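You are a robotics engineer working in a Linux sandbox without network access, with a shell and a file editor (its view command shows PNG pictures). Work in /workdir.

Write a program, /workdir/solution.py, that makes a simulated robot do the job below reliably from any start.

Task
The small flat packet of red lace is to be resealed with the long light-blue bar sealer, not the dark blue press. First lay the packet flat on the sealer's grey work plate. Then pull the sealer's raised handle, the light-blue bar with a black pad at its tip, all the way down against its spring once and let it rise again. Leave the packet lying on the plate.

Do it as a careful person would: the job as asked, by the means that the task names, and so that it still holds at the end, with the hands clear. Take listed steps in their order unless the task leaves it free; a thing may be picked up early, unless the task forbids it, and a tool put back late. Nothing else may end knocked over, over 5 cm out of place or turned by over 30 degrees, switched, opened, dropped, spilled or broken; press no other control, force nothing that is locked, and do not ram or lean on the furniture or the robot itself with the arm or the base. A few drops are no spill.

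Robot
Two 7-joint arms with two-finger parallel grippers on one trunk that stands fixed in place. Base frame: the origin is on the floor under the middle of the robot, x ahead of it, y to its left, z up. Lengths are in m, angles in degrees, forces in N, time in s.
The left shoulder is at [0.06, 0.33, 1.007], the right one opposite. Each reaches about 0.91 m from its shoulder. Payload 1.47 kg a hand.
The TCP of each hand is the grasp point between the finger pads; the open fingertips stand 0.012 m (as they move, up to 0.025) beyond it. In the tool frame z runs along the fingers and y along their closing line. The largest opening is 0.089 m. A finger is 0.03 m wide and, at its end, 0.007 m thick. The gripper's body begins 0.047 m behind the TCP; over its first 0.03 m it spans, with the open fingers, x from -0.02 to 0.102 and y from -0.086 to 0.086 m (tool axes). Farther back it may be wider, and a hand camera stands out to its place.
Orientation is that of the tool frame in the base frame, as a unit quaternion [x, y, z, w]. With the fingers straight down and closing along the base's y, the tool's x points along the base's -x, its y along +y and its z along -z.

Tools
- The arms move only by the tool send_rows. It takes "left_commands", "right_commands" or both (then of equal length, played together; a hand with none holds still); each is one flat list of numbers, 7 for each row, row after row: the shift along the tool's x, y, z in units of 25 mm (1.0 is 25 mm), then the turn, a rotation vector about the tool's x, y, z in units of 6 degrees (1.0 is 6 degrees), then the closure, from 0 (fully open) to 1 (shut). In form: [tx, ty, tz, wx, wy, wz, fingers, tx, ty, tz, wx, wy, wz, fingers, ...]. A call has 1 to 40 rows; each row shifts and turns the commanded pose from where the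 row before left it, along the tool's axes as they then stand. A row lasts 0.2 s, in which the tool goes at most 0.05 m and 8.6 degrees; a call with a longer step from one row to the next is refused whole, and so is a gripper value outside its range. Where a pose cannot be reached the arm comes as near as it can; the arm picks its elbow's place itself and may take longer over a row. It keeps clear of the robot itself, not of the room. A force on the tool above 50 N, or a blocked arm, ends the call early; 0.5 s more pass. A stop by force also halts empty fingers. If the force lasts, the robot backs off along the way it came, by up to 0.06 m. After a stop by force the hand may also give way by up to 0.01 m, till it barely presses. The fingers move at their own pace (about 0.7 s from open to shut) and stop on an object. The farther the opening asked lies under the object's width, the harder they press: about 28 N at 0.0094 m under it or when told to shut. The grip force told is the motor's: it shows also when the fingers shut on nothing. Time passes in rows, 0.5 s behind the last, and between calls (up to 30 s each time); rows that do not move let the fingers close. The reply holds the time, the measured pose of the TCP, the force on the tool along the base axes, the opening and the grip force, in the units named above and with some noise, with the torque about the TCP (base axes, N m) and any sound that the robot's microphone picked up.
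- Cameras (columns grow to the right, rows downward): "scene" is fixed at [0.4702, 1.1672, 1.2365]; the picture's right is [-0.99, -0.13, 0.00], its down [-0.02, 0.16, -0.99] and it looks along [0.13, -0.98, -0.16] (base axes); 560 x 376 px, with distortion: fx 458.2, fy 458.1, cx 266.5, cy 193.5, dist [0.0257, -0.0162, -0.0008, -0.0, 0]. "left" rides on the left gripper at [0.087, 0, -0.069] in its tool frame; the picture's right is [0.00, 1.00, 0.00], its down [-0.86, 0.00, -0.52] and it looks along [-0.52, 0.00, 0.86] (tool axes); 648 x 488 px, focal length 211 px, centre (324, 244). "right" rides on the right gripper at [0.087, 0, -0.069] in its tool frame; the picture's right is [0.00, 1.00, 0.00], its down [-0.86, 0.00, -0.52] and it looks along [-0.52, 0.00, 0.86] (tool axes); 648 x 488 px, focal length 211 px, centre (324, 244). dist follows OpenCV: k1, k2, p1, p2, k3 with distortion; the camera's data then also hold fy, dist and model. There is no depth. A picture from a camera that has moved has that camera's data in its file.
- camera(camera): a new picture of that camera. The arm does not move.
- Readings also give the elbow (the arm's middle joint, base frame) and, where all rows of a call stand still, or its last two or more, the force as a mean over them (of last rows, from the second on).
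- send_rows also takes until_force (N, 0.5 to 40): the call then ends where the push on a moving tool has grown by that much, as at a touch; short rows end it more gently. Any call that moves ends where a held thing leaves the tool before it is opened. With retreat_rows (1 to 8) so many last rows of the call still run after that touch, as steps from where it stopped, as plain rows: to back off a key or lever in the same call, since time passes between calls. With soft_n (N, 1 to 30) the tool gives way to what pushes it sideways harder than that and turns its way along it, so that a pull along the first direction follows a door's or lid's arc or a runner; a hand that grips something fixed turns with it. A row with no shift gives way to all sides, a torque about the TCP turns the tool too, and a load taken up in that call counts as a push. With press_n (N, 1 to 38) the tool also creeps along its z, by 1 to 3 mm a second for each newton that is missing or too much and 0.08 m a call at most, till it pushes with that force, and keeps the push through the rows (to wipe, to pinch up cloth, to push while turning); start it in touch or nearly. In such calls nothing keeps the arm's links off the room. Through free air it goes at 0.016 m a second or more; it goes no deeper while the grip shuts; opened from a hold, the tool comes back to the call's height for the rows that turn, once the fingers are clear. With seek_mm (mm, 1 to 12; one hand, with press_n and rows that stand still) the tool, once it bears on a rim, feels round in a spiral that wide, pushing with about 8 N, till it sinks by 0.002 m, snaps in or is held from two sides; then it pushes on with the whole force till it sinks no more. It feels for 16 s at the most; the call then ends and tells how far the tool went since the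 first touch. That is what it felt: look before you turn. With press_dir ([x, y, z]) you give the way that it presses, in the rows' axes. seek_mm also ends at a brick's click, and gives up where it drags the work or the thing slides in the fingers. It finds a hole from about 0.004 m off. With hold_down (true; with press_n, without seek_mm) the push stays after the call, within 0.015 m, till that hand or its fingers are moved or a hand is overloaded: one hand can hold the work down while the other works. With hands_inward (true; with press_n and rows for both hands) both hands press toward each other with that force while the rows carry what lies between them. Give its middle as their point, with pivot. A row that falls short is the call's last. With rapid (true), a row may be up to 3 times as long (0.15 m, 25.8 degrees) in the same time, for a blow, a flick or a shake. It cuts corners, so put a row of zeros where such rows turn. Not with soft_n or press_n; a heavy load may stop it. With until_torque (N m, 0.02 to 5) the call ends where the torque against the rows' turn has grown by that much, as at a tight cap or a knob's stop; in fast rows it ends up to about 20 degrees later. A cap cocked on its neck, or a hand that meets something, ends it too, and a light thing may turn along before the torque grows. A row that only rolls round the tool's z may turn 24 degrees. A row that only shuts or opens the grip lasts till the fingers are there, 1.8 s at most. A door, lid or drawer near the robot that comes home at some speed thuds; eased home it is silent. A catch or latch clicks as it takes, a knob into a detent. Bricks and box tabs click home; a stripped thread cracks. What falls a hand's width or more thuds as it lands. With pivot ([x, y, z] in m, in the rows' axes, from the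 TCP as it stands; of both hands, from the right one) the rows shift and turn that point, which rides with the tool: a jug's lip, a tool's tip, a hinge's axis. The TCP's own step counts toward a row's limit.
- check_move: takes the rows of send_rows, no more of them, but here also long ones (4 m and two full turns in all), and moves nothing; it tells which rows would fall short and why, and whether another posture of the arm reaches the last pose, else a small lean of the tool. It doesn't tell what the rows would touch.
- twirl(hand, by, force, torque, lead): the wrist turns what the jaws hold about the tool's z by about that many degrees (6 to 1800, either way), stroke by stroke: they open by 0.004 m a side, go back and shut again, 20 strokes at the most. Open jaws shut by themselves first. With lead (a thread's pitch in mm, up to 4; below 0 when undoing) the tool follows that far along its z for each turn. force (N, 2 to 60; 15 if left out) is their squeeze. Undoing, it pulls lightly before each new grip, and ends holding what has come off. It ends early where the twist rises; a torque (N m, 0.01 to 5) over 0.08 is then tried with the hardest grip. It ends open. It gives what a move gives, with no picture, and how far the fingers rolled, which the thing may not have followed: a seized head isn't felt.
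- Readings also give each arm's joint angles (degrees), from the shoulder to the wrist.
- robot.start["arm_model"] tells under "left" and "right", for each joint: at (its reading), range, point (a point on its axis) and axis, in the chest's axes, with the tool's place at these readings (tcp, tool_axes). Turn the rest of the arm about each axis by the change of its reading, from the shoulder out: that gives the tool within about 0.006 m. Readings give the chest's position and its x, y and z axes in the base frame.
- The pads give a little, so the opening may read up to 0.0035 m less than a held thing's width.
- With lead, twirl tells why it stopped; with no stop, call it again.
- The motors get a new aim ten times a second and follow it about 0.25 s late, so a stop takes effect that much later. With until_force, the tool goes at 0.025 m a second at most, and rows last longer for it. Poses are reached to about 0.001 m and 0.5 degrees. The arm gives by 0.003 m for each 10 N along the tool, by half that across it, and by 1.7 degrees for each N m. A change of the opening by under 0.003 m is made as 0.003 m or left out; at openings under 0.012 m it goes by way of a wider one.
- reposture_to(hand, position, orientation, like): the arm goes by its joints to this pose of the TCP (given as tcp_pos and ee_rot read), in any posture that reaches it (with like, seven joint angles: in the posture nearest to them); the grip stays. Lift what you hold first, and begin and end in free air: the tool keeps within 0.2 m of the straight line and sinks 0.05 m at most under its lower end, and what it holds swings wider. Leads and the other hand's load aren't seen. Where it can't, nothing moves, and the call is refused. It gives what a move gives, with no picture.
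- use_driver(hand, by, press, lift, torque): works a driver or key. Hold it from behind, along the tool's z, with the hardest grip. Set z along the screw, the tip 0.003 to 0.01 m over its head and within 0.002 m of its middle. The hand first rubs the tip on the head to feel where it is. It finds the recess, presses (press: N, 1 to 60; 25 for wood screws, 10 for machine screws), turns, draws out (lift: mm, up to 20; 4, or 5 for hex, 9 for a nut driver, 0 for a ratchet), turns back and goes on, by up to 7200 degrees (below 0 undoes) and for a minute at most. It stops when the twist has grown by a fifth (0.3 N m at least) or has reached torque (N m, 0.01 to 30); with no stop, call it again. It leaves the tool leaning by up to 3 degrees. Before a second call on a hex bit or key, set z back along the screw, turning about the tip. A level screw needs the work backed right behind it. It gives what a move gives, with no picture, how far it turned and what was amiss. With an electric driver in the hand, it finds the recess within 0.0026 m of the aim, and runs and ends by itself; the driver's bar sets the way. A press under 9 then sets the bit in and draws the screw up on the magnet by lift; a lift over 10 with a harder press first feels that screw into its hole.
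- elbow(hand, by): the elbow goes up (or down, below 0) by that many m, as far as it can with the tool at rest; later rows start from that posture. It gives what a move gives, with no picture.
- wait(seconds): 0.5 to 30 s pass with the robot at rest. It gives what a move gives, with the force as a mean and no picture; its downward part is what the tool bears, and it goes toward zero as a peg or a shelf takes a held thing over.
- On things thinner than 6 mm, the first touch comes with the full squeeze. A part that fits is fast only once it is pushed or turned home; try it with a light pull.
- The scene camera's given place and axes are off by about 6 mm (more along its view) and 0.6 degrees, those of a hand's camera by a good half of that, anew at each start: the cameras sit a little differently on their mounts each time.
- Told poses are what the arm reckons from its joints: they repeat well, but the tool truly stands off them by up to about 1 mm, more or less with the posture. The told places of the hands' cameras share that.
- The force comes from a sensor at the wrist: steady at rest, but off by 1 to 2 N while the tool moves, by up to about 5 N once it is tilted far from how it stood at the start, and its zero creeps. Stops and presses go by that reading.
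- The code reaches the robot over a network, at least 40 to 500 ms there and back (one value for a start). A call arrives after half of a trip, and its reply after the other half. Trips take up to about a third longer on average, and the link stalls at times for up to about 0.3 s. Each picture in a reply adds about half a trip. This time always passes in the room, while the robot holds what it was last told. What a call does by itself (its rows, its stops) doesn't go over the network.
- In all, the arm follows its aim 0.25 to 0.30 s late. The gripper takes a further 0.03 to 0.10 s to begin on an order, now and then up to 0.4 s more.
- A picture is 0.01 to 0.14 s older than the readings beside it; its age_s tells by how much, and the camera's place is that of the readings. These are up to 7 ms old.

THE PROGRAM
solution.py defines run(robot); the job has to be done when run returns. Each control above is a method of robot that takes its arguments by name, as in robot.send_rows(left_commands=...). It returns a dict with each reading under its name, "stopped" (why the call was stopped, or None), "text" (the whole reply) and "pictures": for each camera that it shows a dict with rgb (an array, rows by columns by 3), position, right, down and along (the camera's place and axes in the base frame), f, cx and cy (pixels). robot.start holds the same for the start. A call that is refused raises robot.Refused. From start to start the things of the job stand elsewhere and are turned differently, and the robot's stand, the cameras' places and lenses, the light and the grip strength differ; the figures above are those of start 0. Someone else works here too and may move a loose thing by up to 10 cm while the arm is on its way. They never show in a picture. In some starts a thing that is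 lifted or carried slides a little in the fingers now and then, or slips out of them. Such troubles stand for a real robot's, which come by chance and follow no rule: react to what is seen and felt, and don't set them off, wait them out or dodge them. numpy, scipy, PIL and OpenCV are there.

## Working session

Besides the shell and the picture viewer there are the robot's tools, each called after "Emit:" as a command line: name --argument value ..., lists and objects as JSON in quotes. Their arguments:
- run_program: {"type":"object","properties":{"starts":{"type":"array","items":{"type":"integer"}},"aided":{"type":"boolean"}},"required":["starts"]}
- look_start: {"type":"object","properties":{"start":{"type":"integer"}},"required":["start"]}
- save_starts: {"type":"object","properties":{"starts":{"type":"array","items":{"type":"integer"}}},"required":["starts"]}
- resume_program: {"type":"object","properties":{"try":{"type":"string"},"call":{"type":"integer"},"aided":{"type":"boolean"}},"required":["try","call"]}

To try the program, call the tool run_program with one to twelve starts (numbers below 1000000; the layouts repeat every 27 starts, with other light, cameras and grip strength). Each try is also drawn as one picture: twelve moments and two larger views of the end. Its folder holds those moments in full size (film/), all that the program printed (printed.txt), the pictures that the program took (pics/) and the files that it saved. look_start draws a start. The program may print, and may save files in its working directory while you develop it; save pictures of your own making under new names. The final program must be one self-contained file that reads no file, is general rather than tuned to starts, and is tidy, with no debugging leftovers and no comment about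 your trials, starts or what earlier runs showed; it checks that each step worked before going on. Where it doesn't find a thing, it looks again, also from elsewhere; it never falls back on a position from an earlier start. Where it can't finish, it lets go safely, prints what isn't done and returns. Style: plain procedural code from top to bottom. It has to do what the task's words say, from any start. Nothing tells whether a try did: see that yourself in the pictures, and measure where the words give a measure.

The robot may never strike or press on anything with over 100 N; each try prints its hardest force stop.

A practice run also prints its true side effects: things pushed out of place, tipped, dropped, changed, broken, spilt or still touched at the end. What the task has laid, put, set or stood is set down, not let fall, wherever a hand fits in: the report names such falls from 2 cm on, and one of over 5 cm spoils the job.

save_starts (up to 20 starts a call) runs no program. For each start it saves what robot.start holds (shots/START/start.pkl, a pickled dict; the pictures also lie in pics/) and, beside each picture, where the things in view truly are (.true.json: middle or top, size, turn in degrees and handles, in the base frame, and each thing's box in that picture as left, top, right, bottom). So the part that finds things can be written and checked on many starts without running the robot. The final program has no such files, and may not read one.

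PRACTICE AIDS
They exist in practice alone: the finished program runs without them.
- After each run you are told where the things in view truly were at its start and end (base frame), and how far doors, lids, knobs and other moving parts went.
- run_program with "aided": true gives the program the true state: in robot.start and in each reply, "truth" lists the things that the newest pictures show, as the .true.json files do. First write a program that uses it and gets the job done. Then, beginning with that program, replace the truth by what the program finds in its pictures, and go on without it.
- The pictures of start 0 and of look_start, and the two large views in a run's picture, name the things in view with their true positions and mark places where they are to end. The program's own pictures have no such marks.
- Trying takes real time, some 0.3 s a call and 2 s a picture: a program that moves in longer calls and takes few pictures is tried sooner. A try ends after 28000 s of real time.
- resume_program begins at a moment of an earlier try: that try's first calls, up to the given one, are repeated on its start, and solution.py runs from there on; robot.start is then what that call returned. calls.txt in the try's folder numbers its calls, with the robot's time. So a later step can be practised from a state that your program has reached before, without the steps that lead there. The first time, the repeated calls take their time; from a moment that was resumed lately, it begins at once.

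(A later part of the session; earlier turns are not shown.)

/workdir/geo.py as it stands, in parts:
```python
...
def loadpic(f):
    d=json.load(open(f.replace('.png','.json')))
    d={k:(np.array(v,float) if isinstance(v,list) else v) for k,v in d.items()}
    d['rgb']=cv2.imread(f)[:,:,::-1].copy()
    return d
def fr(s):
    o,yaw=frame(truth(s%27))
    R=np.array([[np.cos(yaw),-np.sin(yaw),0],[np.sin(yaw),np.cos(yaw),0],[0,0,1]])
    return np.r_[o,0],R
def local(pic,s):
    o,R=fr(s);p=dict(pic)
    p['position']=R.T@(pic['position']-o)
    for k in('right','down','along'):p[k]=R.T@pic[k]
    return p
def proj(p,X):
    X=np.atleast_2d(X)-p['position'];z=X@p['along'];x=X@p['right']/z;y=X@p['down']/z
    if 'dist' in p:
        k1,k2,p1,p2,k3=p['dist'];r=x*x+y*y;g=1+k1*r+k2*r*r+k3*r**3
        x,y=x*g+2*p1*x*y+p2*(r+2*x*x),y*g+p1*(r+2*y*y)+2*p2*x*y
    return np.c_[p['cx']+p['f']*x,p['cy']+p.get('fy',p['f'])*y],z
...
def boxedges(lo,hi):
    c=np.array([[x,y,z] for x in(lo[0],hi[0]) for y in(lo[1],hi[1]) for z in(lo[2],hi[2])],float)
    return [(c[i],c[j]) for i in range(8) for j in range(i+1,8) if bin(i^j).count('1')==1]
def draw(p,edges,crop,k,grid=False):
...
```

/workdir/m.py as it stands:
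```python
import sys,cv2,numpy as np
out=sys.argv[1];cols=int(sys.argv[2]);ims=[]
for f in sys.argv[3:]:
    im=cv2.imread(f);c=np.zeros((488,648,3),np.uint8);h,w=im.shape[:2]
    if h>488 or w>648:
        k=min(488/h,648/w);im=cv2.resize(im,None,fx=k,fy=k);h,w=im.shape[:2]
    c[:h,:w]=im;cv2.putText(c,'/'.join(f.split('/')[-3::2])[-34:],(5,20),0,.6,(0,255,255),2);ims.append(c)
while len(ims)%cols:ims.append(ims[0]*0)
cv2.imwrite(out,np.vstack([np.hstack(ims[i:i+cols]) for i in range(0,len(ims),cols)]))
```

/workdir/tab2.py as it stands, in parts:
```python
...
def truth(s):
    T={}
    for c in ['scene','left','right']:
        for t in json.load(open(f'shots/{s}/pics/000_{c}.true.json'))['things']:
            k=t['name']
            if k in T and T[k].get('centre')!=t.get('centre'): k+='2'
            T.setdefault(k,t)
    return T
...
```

Emit:
save_starts --starts '[27,28,29,30,31,32,33,34,35,36,37,38,39,40,41,42,43,44,45,46]'

```text
shots/27: start.pkl, pics/000_scene.true.json, pics/000_right.true.json, pics/000_left.true.json
shots/28: start.pkl, pics/000_scene.true.json, pics/000_right.true.json, pics/000_left.true.json
shots/29: start.pkl, pics/000_scene.true.json, pics/000_right.true.json, pics/000_left.true.json
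shots/30: start.pkl, pics/000_scene.true.json, pics/000_right.true.json, pics/000_left.true.json
shots/31: start.pkl, pics/000_scene.true.json, pics/000_right.true.json, pics/000_left.true.json
shots/32: start.pkl, pics/000_scene.true.json, pics/000_right.true.json, pics/000_left.true.json
shots/33: start.pkl, pics/000_scene.true.json, pics/000_right.true.json, pics/000_left.true.json
shots/34: start.pkl, pics/000_scene.true.json, pics/000_right.true.json, pics/000_left.true.json
shots/35: start.pkl, pics/000_scene.true.json, pics/000_right.true.json, pics/000_left.true.json
shots/36: start.pkl, pics/000_scene.true.json, pics/000_right.true.json, pics/000_left.true.json
shots/37: start.pkl, pics/000_scene.true.json, pics/000_right.true.json, pics/000_left.true.json
shots/38: start.pkl, pics/000_scene.true.json, pics/000_right.true.json, pics/000_left.true.json
shots/39: start.pkl, pics/000_scene.true.json, pics/000_right.true.json, pics/000_left.true.json
shots/40: start.pkl, pics/000_scene.true.json, pics/000_right.true.json, pics/000_left.true.json
shots/41: start.pkl, pics/000_scene.true.json, pics/000_right.true.json, pics/000_left.true.json
shots/42: start.pkl, pics/000_scene.true.json, pics/000_right.true.json, pics/000_left.true.json
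shots/43: start.pkl, pics/000_scene.true.json, pics/000_right.true.json, pics/000_left.true.json
shots/44: start.pkl, pics/000_scene.true.json, pics/000_right.true.json, pics/000_left.true.json
shots/45: start.pkl, pics/000_scene.true.json, pics/000_right.true.json, pics/000_left.true.json
shots/46: start.pkl, pics/000_scene.true.json, pics/000_right.true.json, pics/000_left.true.json
```

Emit:
save_starts --starts '[47,48,49,50,51,52,53,54,55,56,57,58,59,60,61,62,63,64,65,66]'

```text
shots/47: start.pkl, pics/000_scene.true.json, pics/000_right.true.json, pics/000_left.true.json
shots/48: start.pkl, pics/000_scene.true.json, pics/000_right.true.json, pics/000_left.true.json
shots/49: start.pkl, pics/000_scene.true.json, pics/000_right.true.json, pics/000_left.true.json
shots/50: start.pkl, pics/000_scene.true.json, pics/000_right.true.json, pics/000_left.true.json
shots/51: start.pkl, pics/000_scene.true.json, pics/000_right.true.json, pics/000_left.true.json
shots/52: start.pkl, pics/000_scene.true.json, pics/000_right.true.json, pics/000_left.true.json
shots/53: start.pkl, pics/000_scene.true.json, pics/000_right.true.json, pics/000_left.true.json
shots/54: start.pkl, pics/000_scene.true.json, pics/000_right.true.json, pics/000_left.true.json
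shots/55: start.pkl, pics/000_scene.true.json, pics/000_right.true.json, pics/000_left.true.json
shots/56: start.pkl, pics/000_scene.true.json, pics/000_right.true.json, pics/000_left.true.json
shots/57: start.pkl, pics/000_scene.true.json, pics/000_right.true.json, pics/000_left.true.json
shots/58: start.pkl, pics/000_scene.true.json, pics/000_right.true.json, pics/000_left.true.json
shots/59: start.pkl, pics/000_scene.true.json, pics/000_right.true.json, pics/000_left.true.json
shots/60: start.pkl, pics/000_scene.true.json, pics/000_right.true.json, pics/000_left.true.json
shots/61: start.pkl, pics/000_scene.true.json, pics/000_right.true.json, pics/000_left.true.json
shots/62: start.pkl, pics/000_scene.true.json, pics/000_right.true.json, pics/000_left.true.json
shots/63: start.pkl, pics/000_scene.true.json, pics/000_right.true.json, pics/000_left.true.json
shots/64: start.pkl, pics/000_scene.true.json, pics/000_right.true.json, pics/000_left.true.json
shots/65: start.pkl, pics/000_scene.true.json, pics/000_right.true.json, pics/000_left.true.json
shots/66: start.pkl, pics/000_scene.true.json, pics/000_right.true.json, pics/000_left.true.json
```

```bash
cd /workdir; ls shots | wc -l; cat > t5.py <<'E'
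from geo import *
import os
np.set_printoptions(linewidth=200,precision=2,suppress=True)
rows=[]
for s in range(67):
    if not os.path.exists(f'shots/{s}'):continue
    st=pickle.load(open(f'shots/{s}/start.pkl','rb'))
    T=truth(s);T0=truth(s%27)
    assert np.allclose(T['lace pack']['centre'],T0['lace pack']['centre'],atol=.002),(s,T['lace pack'],T0['lace pack'])
    p=local(st['pictures']['left'],s);o,R=fr(s)
    im=cv2.blur(p['rgb'],(3,3)).astype(float)
    def at(X):
        q=proj(p,np.array(X))[0][0];return im[int(q[1]),int(q[0])]
    white=np.median(im[465:485,260:390].reshape(-1,3),0)
    pk=R.T@(np.array(T['lace pack']['centre'])+[0,0,.005]-o)
    rows.append([white,at([-0.12,-0.3,.86]),at([0.065,-0.165,.96]),at([-0.045,-0.37,.875]),at(pk),at([-0.06,-0.06,.92]),at([-0.175,-0.365,.864]),im[330,228]])
    if s%3==0:print(s,*[np.int32(x) for x in rows[-1]])
A=np.array(rows)
for i,n in enumerate('white table blue dark red plate tag finger'.split()):
    X=A[:,i];print(n,'raw lo/hi',np.percentile(X,[3,97],axis=0).ravel(),'R/G',np.percentile(X[:,0]/X[:,1],[0,5,50,95,100]),'B/G',np.percentile(X[:,2]/X[:,1],[0,5,50,95,100]))
    X=X/A[:,0];print('      wb','R/G',np.percentile(X[:,0]/X[:,1],[0,5,50,95,100]),'B/G',np.percentile(X[:,2]/X[:,1],[0,5,50,95,100]))
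E
python3 t5.py
```

```text
67
0 [212 215 221] [174 150 114] [ 63  95 116] [68 75 91] [134  51  51] [108 109 102] [106  77  53] [32 31 28]
3 [185 183 171] [172 144  96] [ 58  94 106] [39 43 53] [115  46  39] [101  94  76] [104  74  46] [34 30 22]
6 [202 196 187] [189 161 113] [ 77 116 135] [74 82 99] [106  37  32] [124 115  97] [125  90  59] [43 40 33]
9 [233 228 219] [188 156 109] [ 64  95 107] [74 80 92] [146  50  46] [111 104  90] [110  77  49] [41 37 30]
12 [202 202 196] [170 143  99] [59 84 94] [44 50 64] [113  57  52] [104 106  92] [105  72  45] [31 28 23]
15 [239 240 234] [212 182 131] [ 78 121 144] [52 62 85] [158  60  56] [117 114  99] [121  87  56] [43 41 34]
18 [184 185 184] [164 141 101] [ 63  96 113] [147 149 159] [87 28 25] [107 102  89] [107  77  53] [35 33 29]
21 [254 254 254] [212 180 133] [ 83 126 152] [54 61 82] [146  63  59] [132 121 104] [123  89  59] [50 46 38]
24 [183 175 169] [150 120  83] [59 86 98] [ 95  97 107] [82 25 21] [104  90  73] [98 68 45] [39 34 27]
27 [214 217 214] [181 156 110] [ 68 104 121] [45 52 70] [138  54  51] [103 103  94] [106  76  48] [35 33 28]
30 [233 240 249] [179 158 119] [ 60  99 126] [64 73 92] [115  51  51] [103 101  93] [105  78  56] [38 36 32]
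33 [211 201 195] [184 151 108] [ 69  95 107] [50 57 78] [91 28 24] [120 102  82] [115  79  52] [41 35 28]
36 [175 176 165] [189 163 113] [ 63 103 118] [44 52 70] [82 28 22] [110 100  77] [113  83  53] [38 36 27]
39 [187 187 187] [162 138 103] [ 57  86 104] [81 85 99] [106  51  49] [97 96 86] [98 69 45] [34 32 27]
42 [206 201 188] [219 187 134] [ 79 115 133] [114 119 127] [128  47  42] [133 118  93] [131  94  62] [48 43 34]
45 [232 230 225] [204 172 122] [ 72 107 125] [46 52 69] [154  56  52] [127 117 103] [121  86  59] [45 42 35]
48 [245 235 227] [203 164 114] [ 72 102 115] [47 54 72] [137  60  55] [120 108  92] [119  80  51] [41 36 29]
51 [211 207 197] [182 151 103] [59 88 99] [49 55 71] [139  50  44] [97 92 79] [105  73  46] [35 32 26]
54 [215 208 202] [214 178 129] [ 86 130 155] [ 82  89 109] [136  49  45] [132 123 107] [135  93  60] [44 40 33]
57 [208 194 181] [186 148 103] [ 67  99 115] [47 51 67] [120  45  40] [113  96  77] [110  73  47] [40 34 26]
60 [175 169 154] [175 146  96] [ 61  93 103] [46 51 67] [88 28 22] [110  99  78] [119  82  50] [39 33 24]
63 [195 193 198] [163 139 102] [ 62  95 117] [51 57 75] [84 27 24] [107  99  87] [111  79  54] [40 37 31]
66 [240 230 219] [205 166 112] [ 73 103 114] [74 78 90] [130  59  51] [123 116 100] [124  83  51] [44 38 31]
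white raw lo/hi [165.82 164.84 152.98 253.02 249.08 249.57] R/G [0.91 0.96 1.01 1.07 1.1 ] B/G [0.88 0.92 0.97 1.03 1.06]
      wb R/G [1. 1. 1. 1. 1.] B/G [1. 1. 1. 1. 1.]
table raw lo/hi [123.9  100.9   68.86 219.   185.04 142.04] R/G [1.07 1.13 1.19 1.28 1.31] B/G [0.63 0.65 0.7  0.76 0.79]
      wb R/G [1.14 1.16 1.18 1.22 1.24] B/G [0.68 0.7  0.72 0.75 0.77]
blue raw lo/hi [ 52.98  82.96  91.96  85.02 126.04 152.06] R/G [0.58 0.61 0.66 0.73 0.8 ] B/G [1.01 1.07 1.16 1.26 1.28]
      wb R/G [0.61 0.62 0.65 0.7  0.79] B/G [1.09 1.15 1.2  1.24 1.25]
dark raw lo/hi [ 38.92  43.    54.96 114.06 116.06 125.04] R/G [0.76 0.82 0.9  0.98 1.01] B/G [1.02 1.06 1.27 1.37 1.5 ]
      wb R/G [0.81 0.84 0.88 0.95 0.99] B/G [1.07 1.12 1.31 1.43 1.44]
red raw lo/hi [ 83.96  27.    21.98 160.04  63.02  61.04] R/G [1.98 2.09 2.71 3.23 3.34] B/G [0.74 0.79 0.9  1.01 1.03]
      wb R/G [1.98 2.11 2.69 3.09 3.14] B/G [0.79 0.86 0.94 0.98 1.  ]
plate raw lo/hi [ 90.86  86.94  71.98 132.02 122.02 110.02] R/G [0.94 0.98 1.07 1.17 1.2 ] B/G [0.77 0.79 0.85 0.93 0.96]
      wb R/G [0.98 1.01 1.06 1.11 1.13] B/G [0.82 0.84 0.88 0.92 0.94]
tag raw lo/hi [ 82.94  57.98  36.   131.04  93.02  64.04] R/G [1.28 1.33 1.41 1.5  1.56] B/G [0.57 0.59 0.64 0.71 0.73]
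      wb R/G [1.35 1.37 1.4  1.43 1.46] B/G [0.62 0.64 0.66 0.69 0.71]
finger raw lo/hi [28.98 28.   22.   48.02 43.06 36.04] R/G [0.96 1.03 1.09 1.19 1.24] B/G [0.68 0.73 0.81 0.91 0.94]
      wb R/G [1.01 1.04 1.08 1.13 1.17] B/G [0.76 0.79 0.84 0.89 0.94]
```

```bash
cd /workdir; ls runs/005_start14/pics/*.png | tr '\n' ' '; F=($(ls runs/005_start14/pics/*left.png)); python3 m.py view/a.png 3 ${F[1]} ${F[2]} ${F[3]} ${F[5]} ${F[8]} ${F[11]} ${F[12]} ${F[13]} ${F[-2]}
```

```text
runs/005_start14/pics/000_left.png runs/005_start14/pics/000_right.png runs/005_start14/pics/000_scene.png runs/005_start14/pics/004_left.png runs/005_start14/pics/009_left.png runs/005_start14/pics/013_left.png runs/005_start14/pics/014_scene.png runs/005_start14/pics/018_left.png runs/005_start14/pics/020_left.png runs/005_start14/pics/023_left.png runs/005_start14/pics/025_left.png runs/005_start14/pics/035_left.png runs/005_start14/pics/037_left.png runs/005_start14/pics/040_left.png runs/005_start14/pics/041_scene.png runs/005_start14/pics/046_left.png runs/005_start14/pics/049_left.png runs/005_start14/pics/051_left.png runs/005_start14/pics/055_left.png runs/005_start14/pics/057_left.png runs/005_start14/pics/060_left.png runs/005_start14/pics/062_left.png runs/005_start14/pics/065_left.png runs/005_start14/pics/067_left.png runs/005_start14/pics/070_left.png runs/005_start14/pics/072_left.png runs/005_start14/pics/075_left.png runs/005_start14/pics/077_left.png runs/005_start14/pics/079_left.png runs/005_start14/pics/082_left.png runs/005_start14/pics/083_scene.png runs/005_start14/pics/085_left.png 
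```

View /workdir/view/a.png

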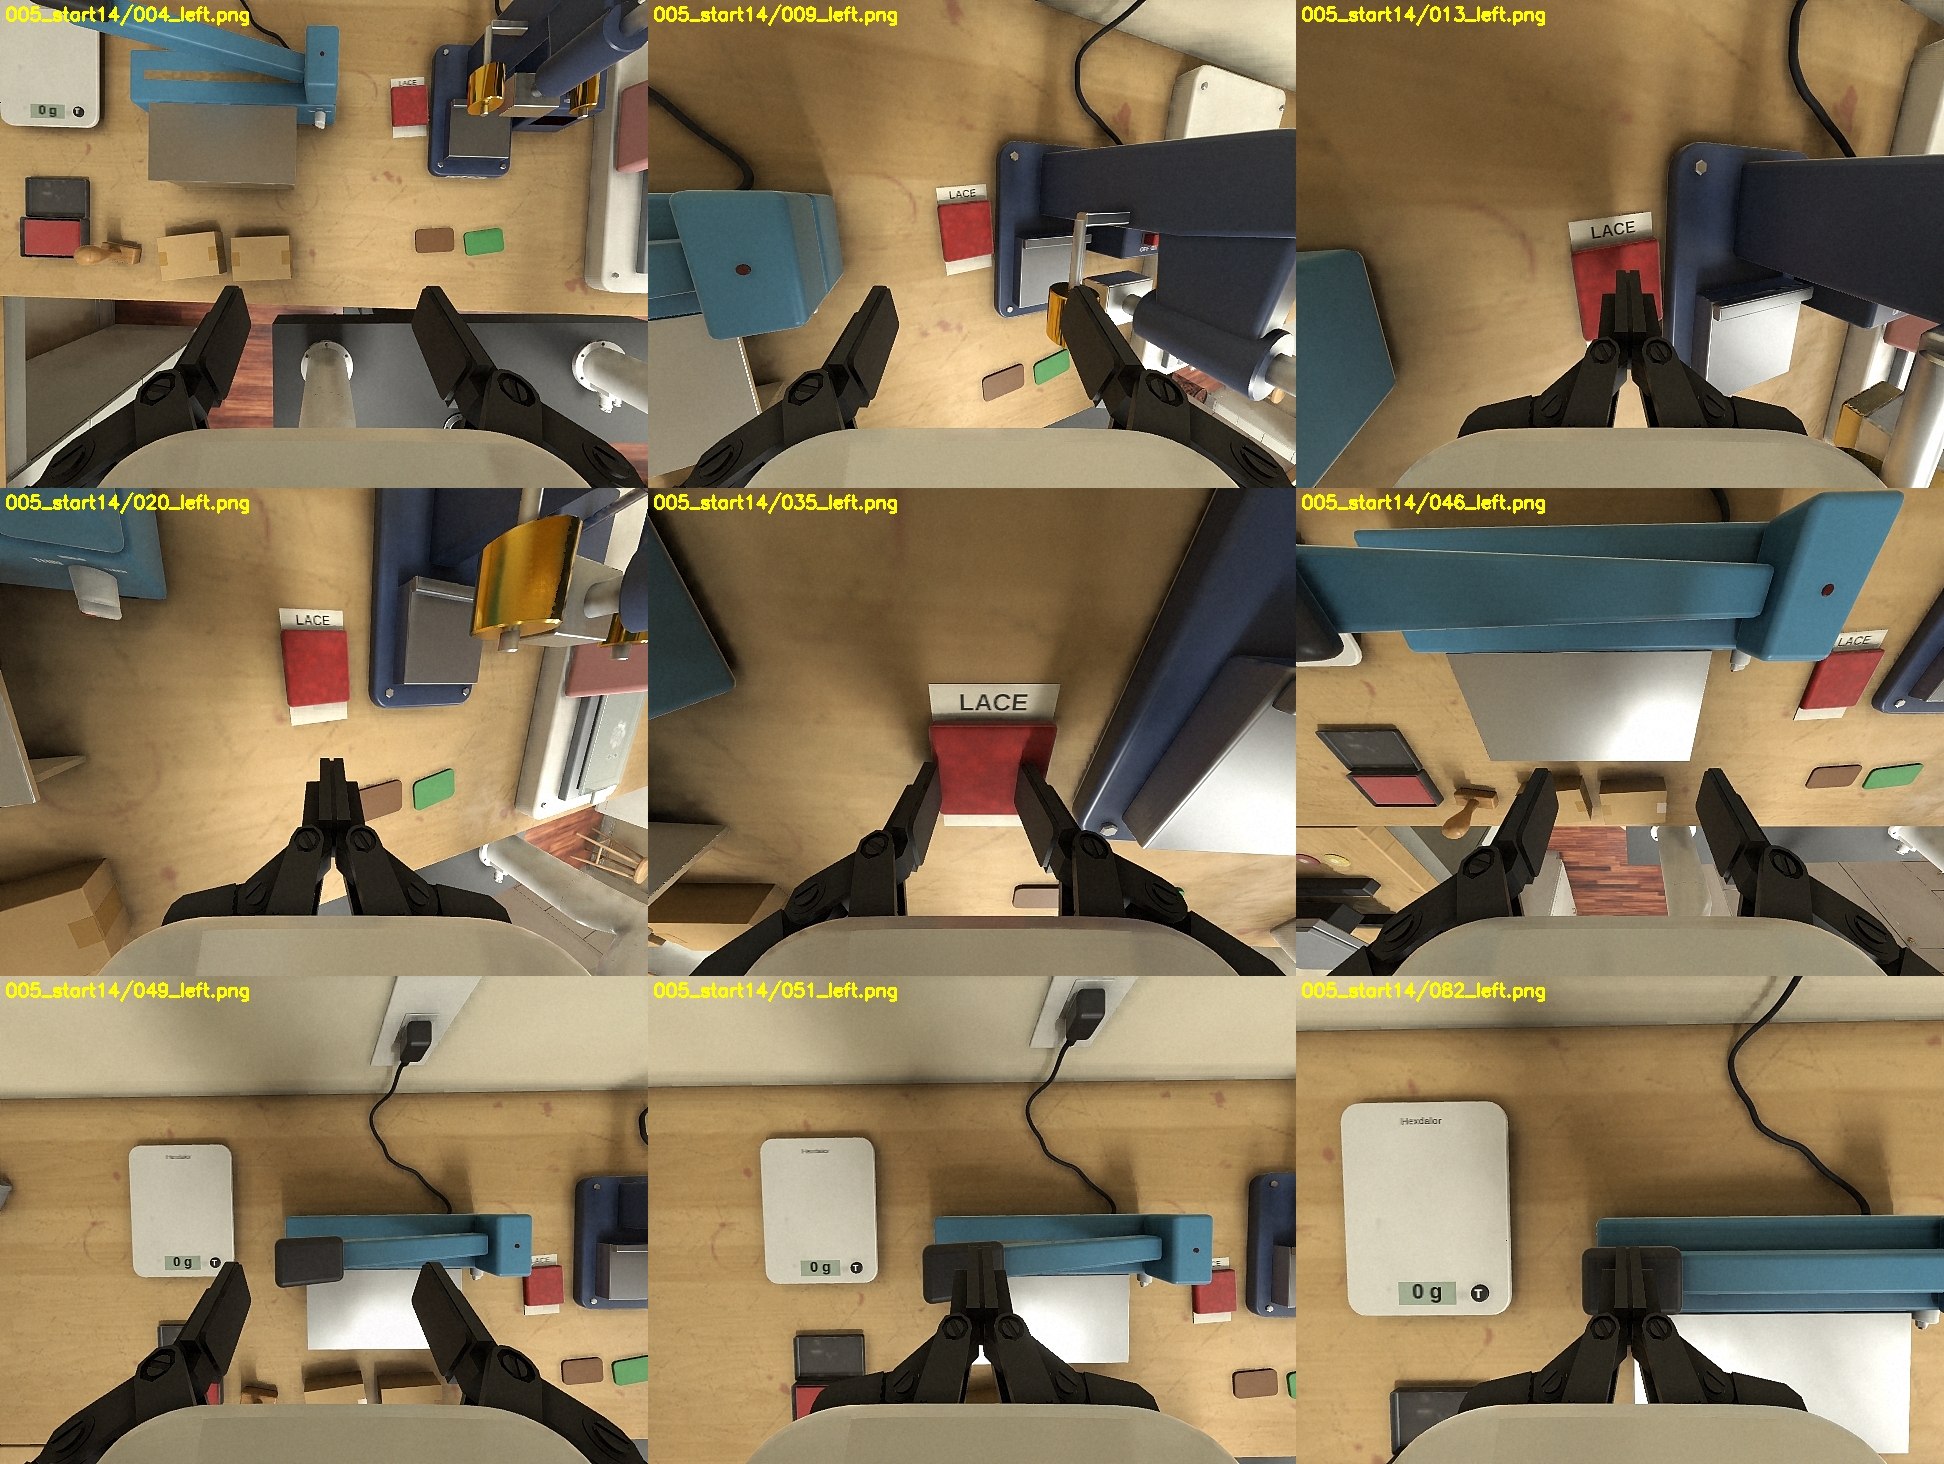

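```bash
cd /workdir; cat > t6.py <<'E'
from geo import *
ims=[]
for fs in [['runs/005_start14/pics/000_left.png','runs/005_start14/pics/004_left.png'],['runs/004_start22/pics/000_left.png','runs/004_start22/pics/006_left.png']]:
    P=[loadpic(f) for f in fs];p=dict(P[0]);p['rgb']=np.maximum(P[0]['rgb'],P[1]['rgb'])
    p['rgb']=np.uint8(255*(p['rgb']/255)**.6)
    p.update(position=np.array([0.087,0,-0.069]),right=np.array([0,1.,0]),down=np.array([-.856,0,-.517]),along=np.array([-.517,0,.856]))
    E=boxedges((-.016,.0445,-.028),(.016,.0505,.012))+boxedges((-.016,-.0505,-.028),(.016,-.0445,.012))
    ims.append(draw(p,E,(180,260,480,380),6,True))
cv2.imwrite('view/a.png',np.vstack(ims))
E
python3 t6.py
```

```text
(no output)
```

View /workdir/view/a.png

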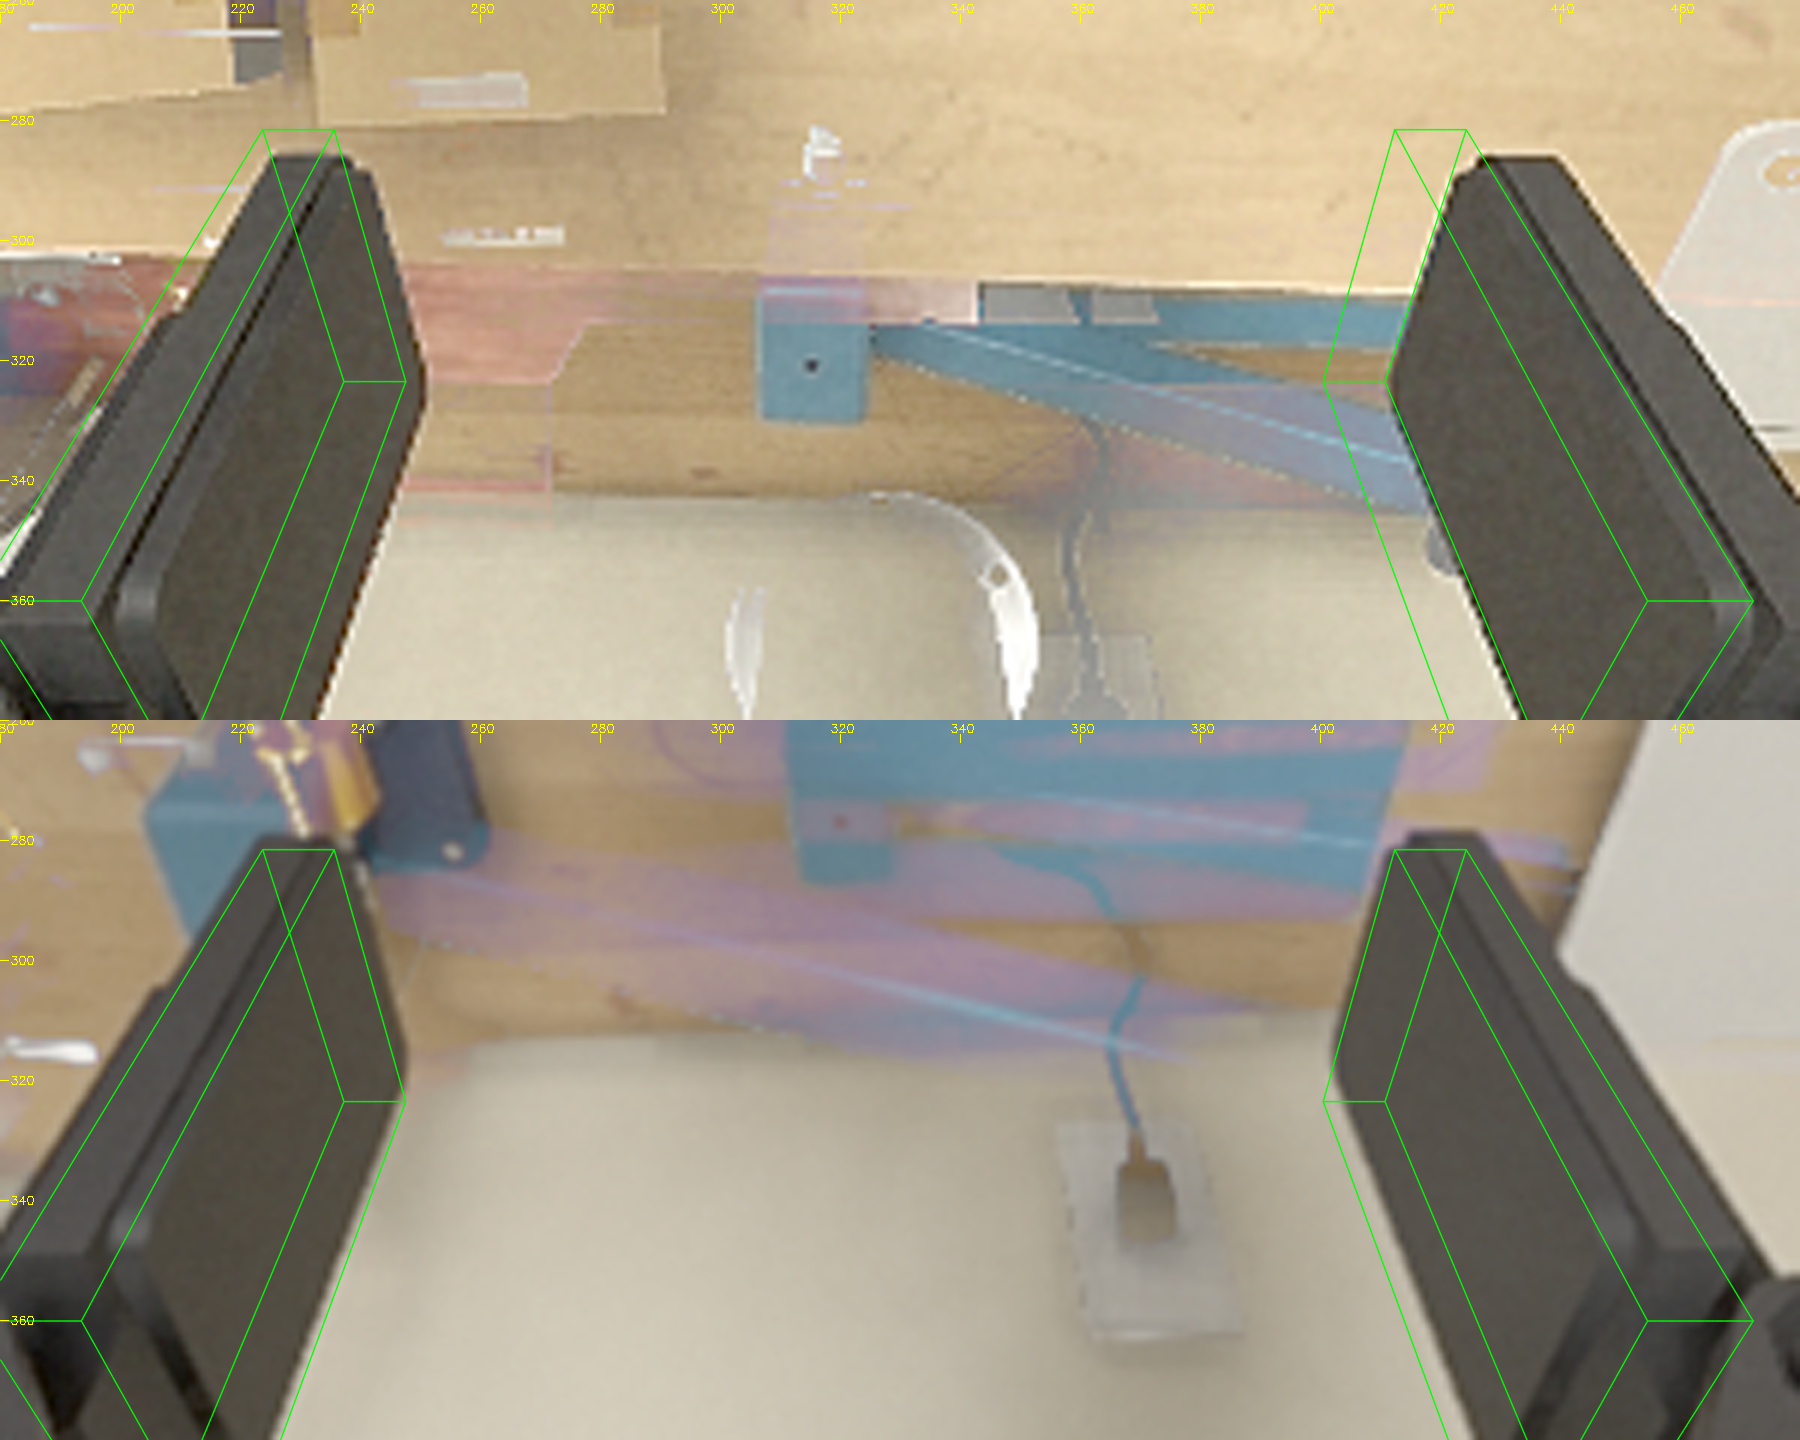

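```bash
cd /workdir; cat > per.py <<'E'
import cv2, numpy as np
from itertools import product
BENCH=0.86
X,Y,Z=np.eye(3)
def turn(axis,deg): return cv2.Rodrigues(np.asarray(axis,float)*np.radians(deg))[0]
def corners(box): return np.array(list(product(box[0:2],box[2:4],box[4:6])),float)
def paint(view,solids):
    canvas=np.zeros(view['shape'],np.uint8)
    for pts,value in solids:
        c=(pts-view['eye'])@view['axes']
        px=c[:,:2]/np.maximum(c[:,2:],0.01)*view['f']+view['centre']
        cv2.fillConvexPoly(canvas,cv2.convexHull(np.int32(np.round(px*16))),value,cv2.LINE_8,4)
    return canvas
def overlap(view,colour,solids):
    m=paint(view,solids)
    return cv2.mean(colour,m)[0]*cv2.countNonZero(m)
def climb(score,x,steps,rounds=5):
    x=np.array(x,float);best=score(x);steps=np.diag(steps)
    for _ in range(rounds):
        better=True
        while better:
            better=False
            for d in (*steps,*-steps):
                s=score(x+d)
                while s>best:
                    x,best,better=x+d,s,True
                    s=score(x+d)
        steps=steps/2
    return x,best
def ramp(x,lo,hi): return np.clip((x-lo)/(hi-lo),0,1)
E
cat > t7.py <<'E'
from geo import *
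from per import *
from scipy.spatial.transform import Rotation as Rot
np.set_printoptions(linewidth=200,precision=4,suppress=True)
AX=np.array([[0,1.,0],[-.856,0,-.517],[-.517,0,.856]]).T
def calib(rgbs,par):
    g=np.max([cv2.GaussianBlur(r.astype(np.float32).max(2),(0,0),.7) for r in rgbs],0)
    dark=np.median(np.r_[g[322:334,218:228].ravel(),g[322:334,424:434].ravel()])
    col=np.float32(1-2*ramp(g,dark*1.3,dark*2.7));col[345:]=0
    def score(d):
        view=dict(shape=g.shape,eye=np.array([0.0866,-0.0007,-0.0688])+AX@d,axes=AX,f=210.6,centre=np.array([323.5,243.5]))
        S=[]
        for s in (1,-1):
            S+=[(corners((-par[0],par[0],s*par[1],s*par[2],-0.035,par[3])),1),(corners((-par[4],par[4],s*par[1],s*par[5],-0.035,par[6])),1)]
        return overlap(view,col,S)
    return climb(score,[0,0,0],[.002,.002,.004],5),score
if __name__=='__main__':
    S=[pickle.load(open(f'shots/{s}/start.pkl','rb'))['pictures'] for s in range(67)]
    par=np.array([.0148,.0448,.052,.0117,.010,.058,0.0])
    for cam in ('left','right'):
        D=np.array([calib([p[cam]['rgb']],par)[0][0] for p in S])
        print(cam,D.mean(0),np.median(D,0),D.std(0),np.abs(D).max(0))
    print(calib([loadpic(f)['rgb'] for f in ['runs/005_start14/pics/000_left.png','runs/005_start14/pics/004_left.png']],par)[0])
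    print(calib([loadpic(f'runs/004_start22/pics/{n:03d}_left.png')['rgb'] for n in (0,3,6,8)],par)[0])
E
time python3 t7.py
```

```text
left [ 0.0002 -0.0001 -0.0017] [ 0.0004  0.0003 -0.0015] [0.0022 0.002  0.004 ] [0.0061 0.0049 0.01  ]
right [ 0.0005 -0.0011  0.0002] [ 0.0008 -0.0014  0.    ] [0.0022 0.0023 0.0047] [0.0051 0.0075 0.0133]
(array([-0.0033, -0.0009,  0.003 ]), 4718.227349996567)
(array([ 0.0005,  0.001 , -0.003 ]), 5088.368167757987)
real	0m3.993s
user	0m3.847s
sys	0m0.255s
```

```bash
cd /workdir; cat > t8.py <<'E'
from t7 import *
import glob
par=np.array([.0148,.0448,.052,.0117,.010,.058,0.0])
def gains(rgb):
    im=cv2.blur(rgb,(5,5)).reshape(-1,3).astype(float)+1
    r,b=im[:,0]/im[:,1],im[:,2]/im[:,1]
    w=(r>1.05)&(r<1.35)&(b>.58)&(b<.82)&(im[:,1]>60)
    return np.float32([1.19/np.median(r[w]),1,.71/np.median(b[w])])
def mkview(pic,s,d,g):
    p=local(pic,s);ax=np.c_[p['right'],p['down'],p['along']]
    v=dict(shape=pic['rgb'].shape[:2],eye=p['position']+ax@d,axes=ax,f=p['f'],centre=np.array([p['cx']-.5,p['cy']-.5]))
    im=cv2.GaussianBlur(pic['rgb'].astype(np.float32),(0,0),.7)*g+4
    r,b=im[...,0]/im[...,1],im[...,2]/im[...,1]
    hand=dict(shape=v['shape'],eye=np.array([0.0866,-0.0007,-0.0688])+AX@d,axes=AX,f=210.6,centre=v['centre'])
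    free=1-paint(hand,[(corners((-.018,.018,s*.043,s*.065,-.04,.014)),1) for s in(1,-1)]+[(corners((-.018,.018,s*.03,s*.09,-.07,-.025)),1) for s in(1,-1)]);free[378:]=0
    v['blue']=(2*ramp(r,1.05,.75)*ramp(b,.8,.95)-1)*free
    v['navy']=(2*ramp(b,.95,1.2)*ramp(r,.72,.8)*ramp(r,1.2,1.1)-1)*free
    v['red']=(2*ramp(r,1.35,1.95)*ramp(b,.7,.8)-1)*free
    v['rgb']=pic['rgb'];v['s']=s
    return v
V=[]
for s in range(27):
    p=pickle.load(open(f'shots/{s}/start.pkl','rb'))['pictures']['left']
    V.append(mkview(p,s,calib([p['rgb']],par)[0][0],gains(p['rgb'])))
C=[]
for run,s,cal,ns in [('004_start22',22,(0,3,6,8),(3,6,8,10,13,15,17,19,22)),('005_start14',14,(0,4),(4,9,49))]:
    L=lambda n:loadpic(f'runs/{run}/pics/{n:03d}_left.png')
    d=calib([L(n)['rgb'] for n in cal],par)[0][0]
    C+=[mkview(L(n),s,d,gains(L(0)['rgb'])) for n in ns]
def sealer(x):
    bar=lambda b:corners(b)@turn(X,18).T+[.065,-.135,.94]
    return [(corners((.065-x[0],.065+x[0],x[1],x[2],.862,x[3])),1),(corners((.065-x[4],.065+x[4],-.11,.11,.919,.92)),0),(corners((-.095,x[5],-.11,.11,.918,.92)),0),(corners((-.09,.025,-.1,.1,.86,.92)),0),
      (corners((.065-x[6],.065+x[6],x[7],x[8],.918,x[9])),1),(bar((-x[10],x[10],0,x[11],x[12],x[13])),1),(bar((-x[14],x[14],x[15],x[16],x[13],x[17])),0)]
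def press(x):
    o=-.415
    return [(corners((x[0],x[1],o-x[2],o+x[2],.86,x[3])),1),(corners((x[15],.12,o-.135,o-.07,.86,.935)),1),(corners((x[4],x[5],o-x[6],o+x[6],.878,x[7])),0),(corners((x[8],x[9],o-x[10],o+x[10],.878,1.07)),1),(corners((-.012,.032,o-.03,o+.03,.955,.985)),0),(corners((x[11],x[12],o+x[13],o+x[14],.963,.997)),0),(corners((-.008,.08,o-.018,o+.018,1.0,1.06)),1)]
def show(views,key,model):
    ims=[]
    for v in views:
        m=paint(v,model(v));im=np.uint8(np.dstack([v[key]*100+110]*3)*.6+.4*v['rgb'][:,:,::-1])
        cv2.drawContours(im,cv2.findContours(m,cv2.RETR_LIST,cv2.CHAIN_APPROX_NONE)[0],-1,(0,255,0),1);ims.append(im[:400])
    return np.hstack(ims)
if __name__=='__main__':
    xs,_=climb(lambda x:sum(overlap(v,v['blue'],sealer(x)) for v in C+V[::3]),[.04,-.175,.145,.918,.005,.025,.037,-.175,-.13,.962,.015,.275,-.015,.012,.02,.22,.285,.0265],[.002]*18,3);print('sealer',xs)
    xp,_=climb(lambda x:sum(overlap(v,v['navy'],press(x)) for v in C+V[::3]),[-.055,.145,.07,.878,-.035,.05,.05,.9,.07,.135,.022,-.012,.032,.045,.082,.02],[.002]*16,3);print('press',xp)
    def pack(x,s):
        t=truth(s)['lace pack'];o,R=fr(s);c=R.T@(np.array(t['centre'])-o)
        return [(corners((-x[0],x[0],-x[1]+x[2],x[1]+x[2],.8615,.86+x[3]))@(R.T@turn(Z,t['yaw'])).T+[c[0],c[1],0],1)]
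    TT={s:truth(s) for s in range(27)};truth=lambda s:TT[s]
    xk,_=climb(lambda x:sum(overlap(v,v['red'],pack(x,v['s'])) for v in C[:11]+V),[.028,.034,0,.011],[.001]*4,3);print('pack',xk)
    cv2.imwrite('view/a.png',np.vstack([show([C[2],C[9],C[11]],'blue',lambda v:sealer(xs)),show([C[5],C[9],C[10]],'navy',lambda v:press(xp)),show([C[8],C[9],V[6]],'red',lambda v:pack(xk,v['s']))]))
E
time python3 t8.py
```

```text
sealer [ 0.038  -0.17    0.145   0.916   0.0055  0.021   0.039  -0.172  -0.13    0.961   0.014   0.267  -0.0135  0.004   0.015   0.226   0.285   0.0285]
press [-0.0555  0.162   0.061   0.871  -0.026   0.054   0.0425  0.901   0.064   0.1365 -0.     -0.011   0.036   0.041   0.072   0.035 ]
pack [0.03   0.0325 0.0015 0.0035]
real	0m5.117s
user	0m5.156s
sys	0m0.148s
```

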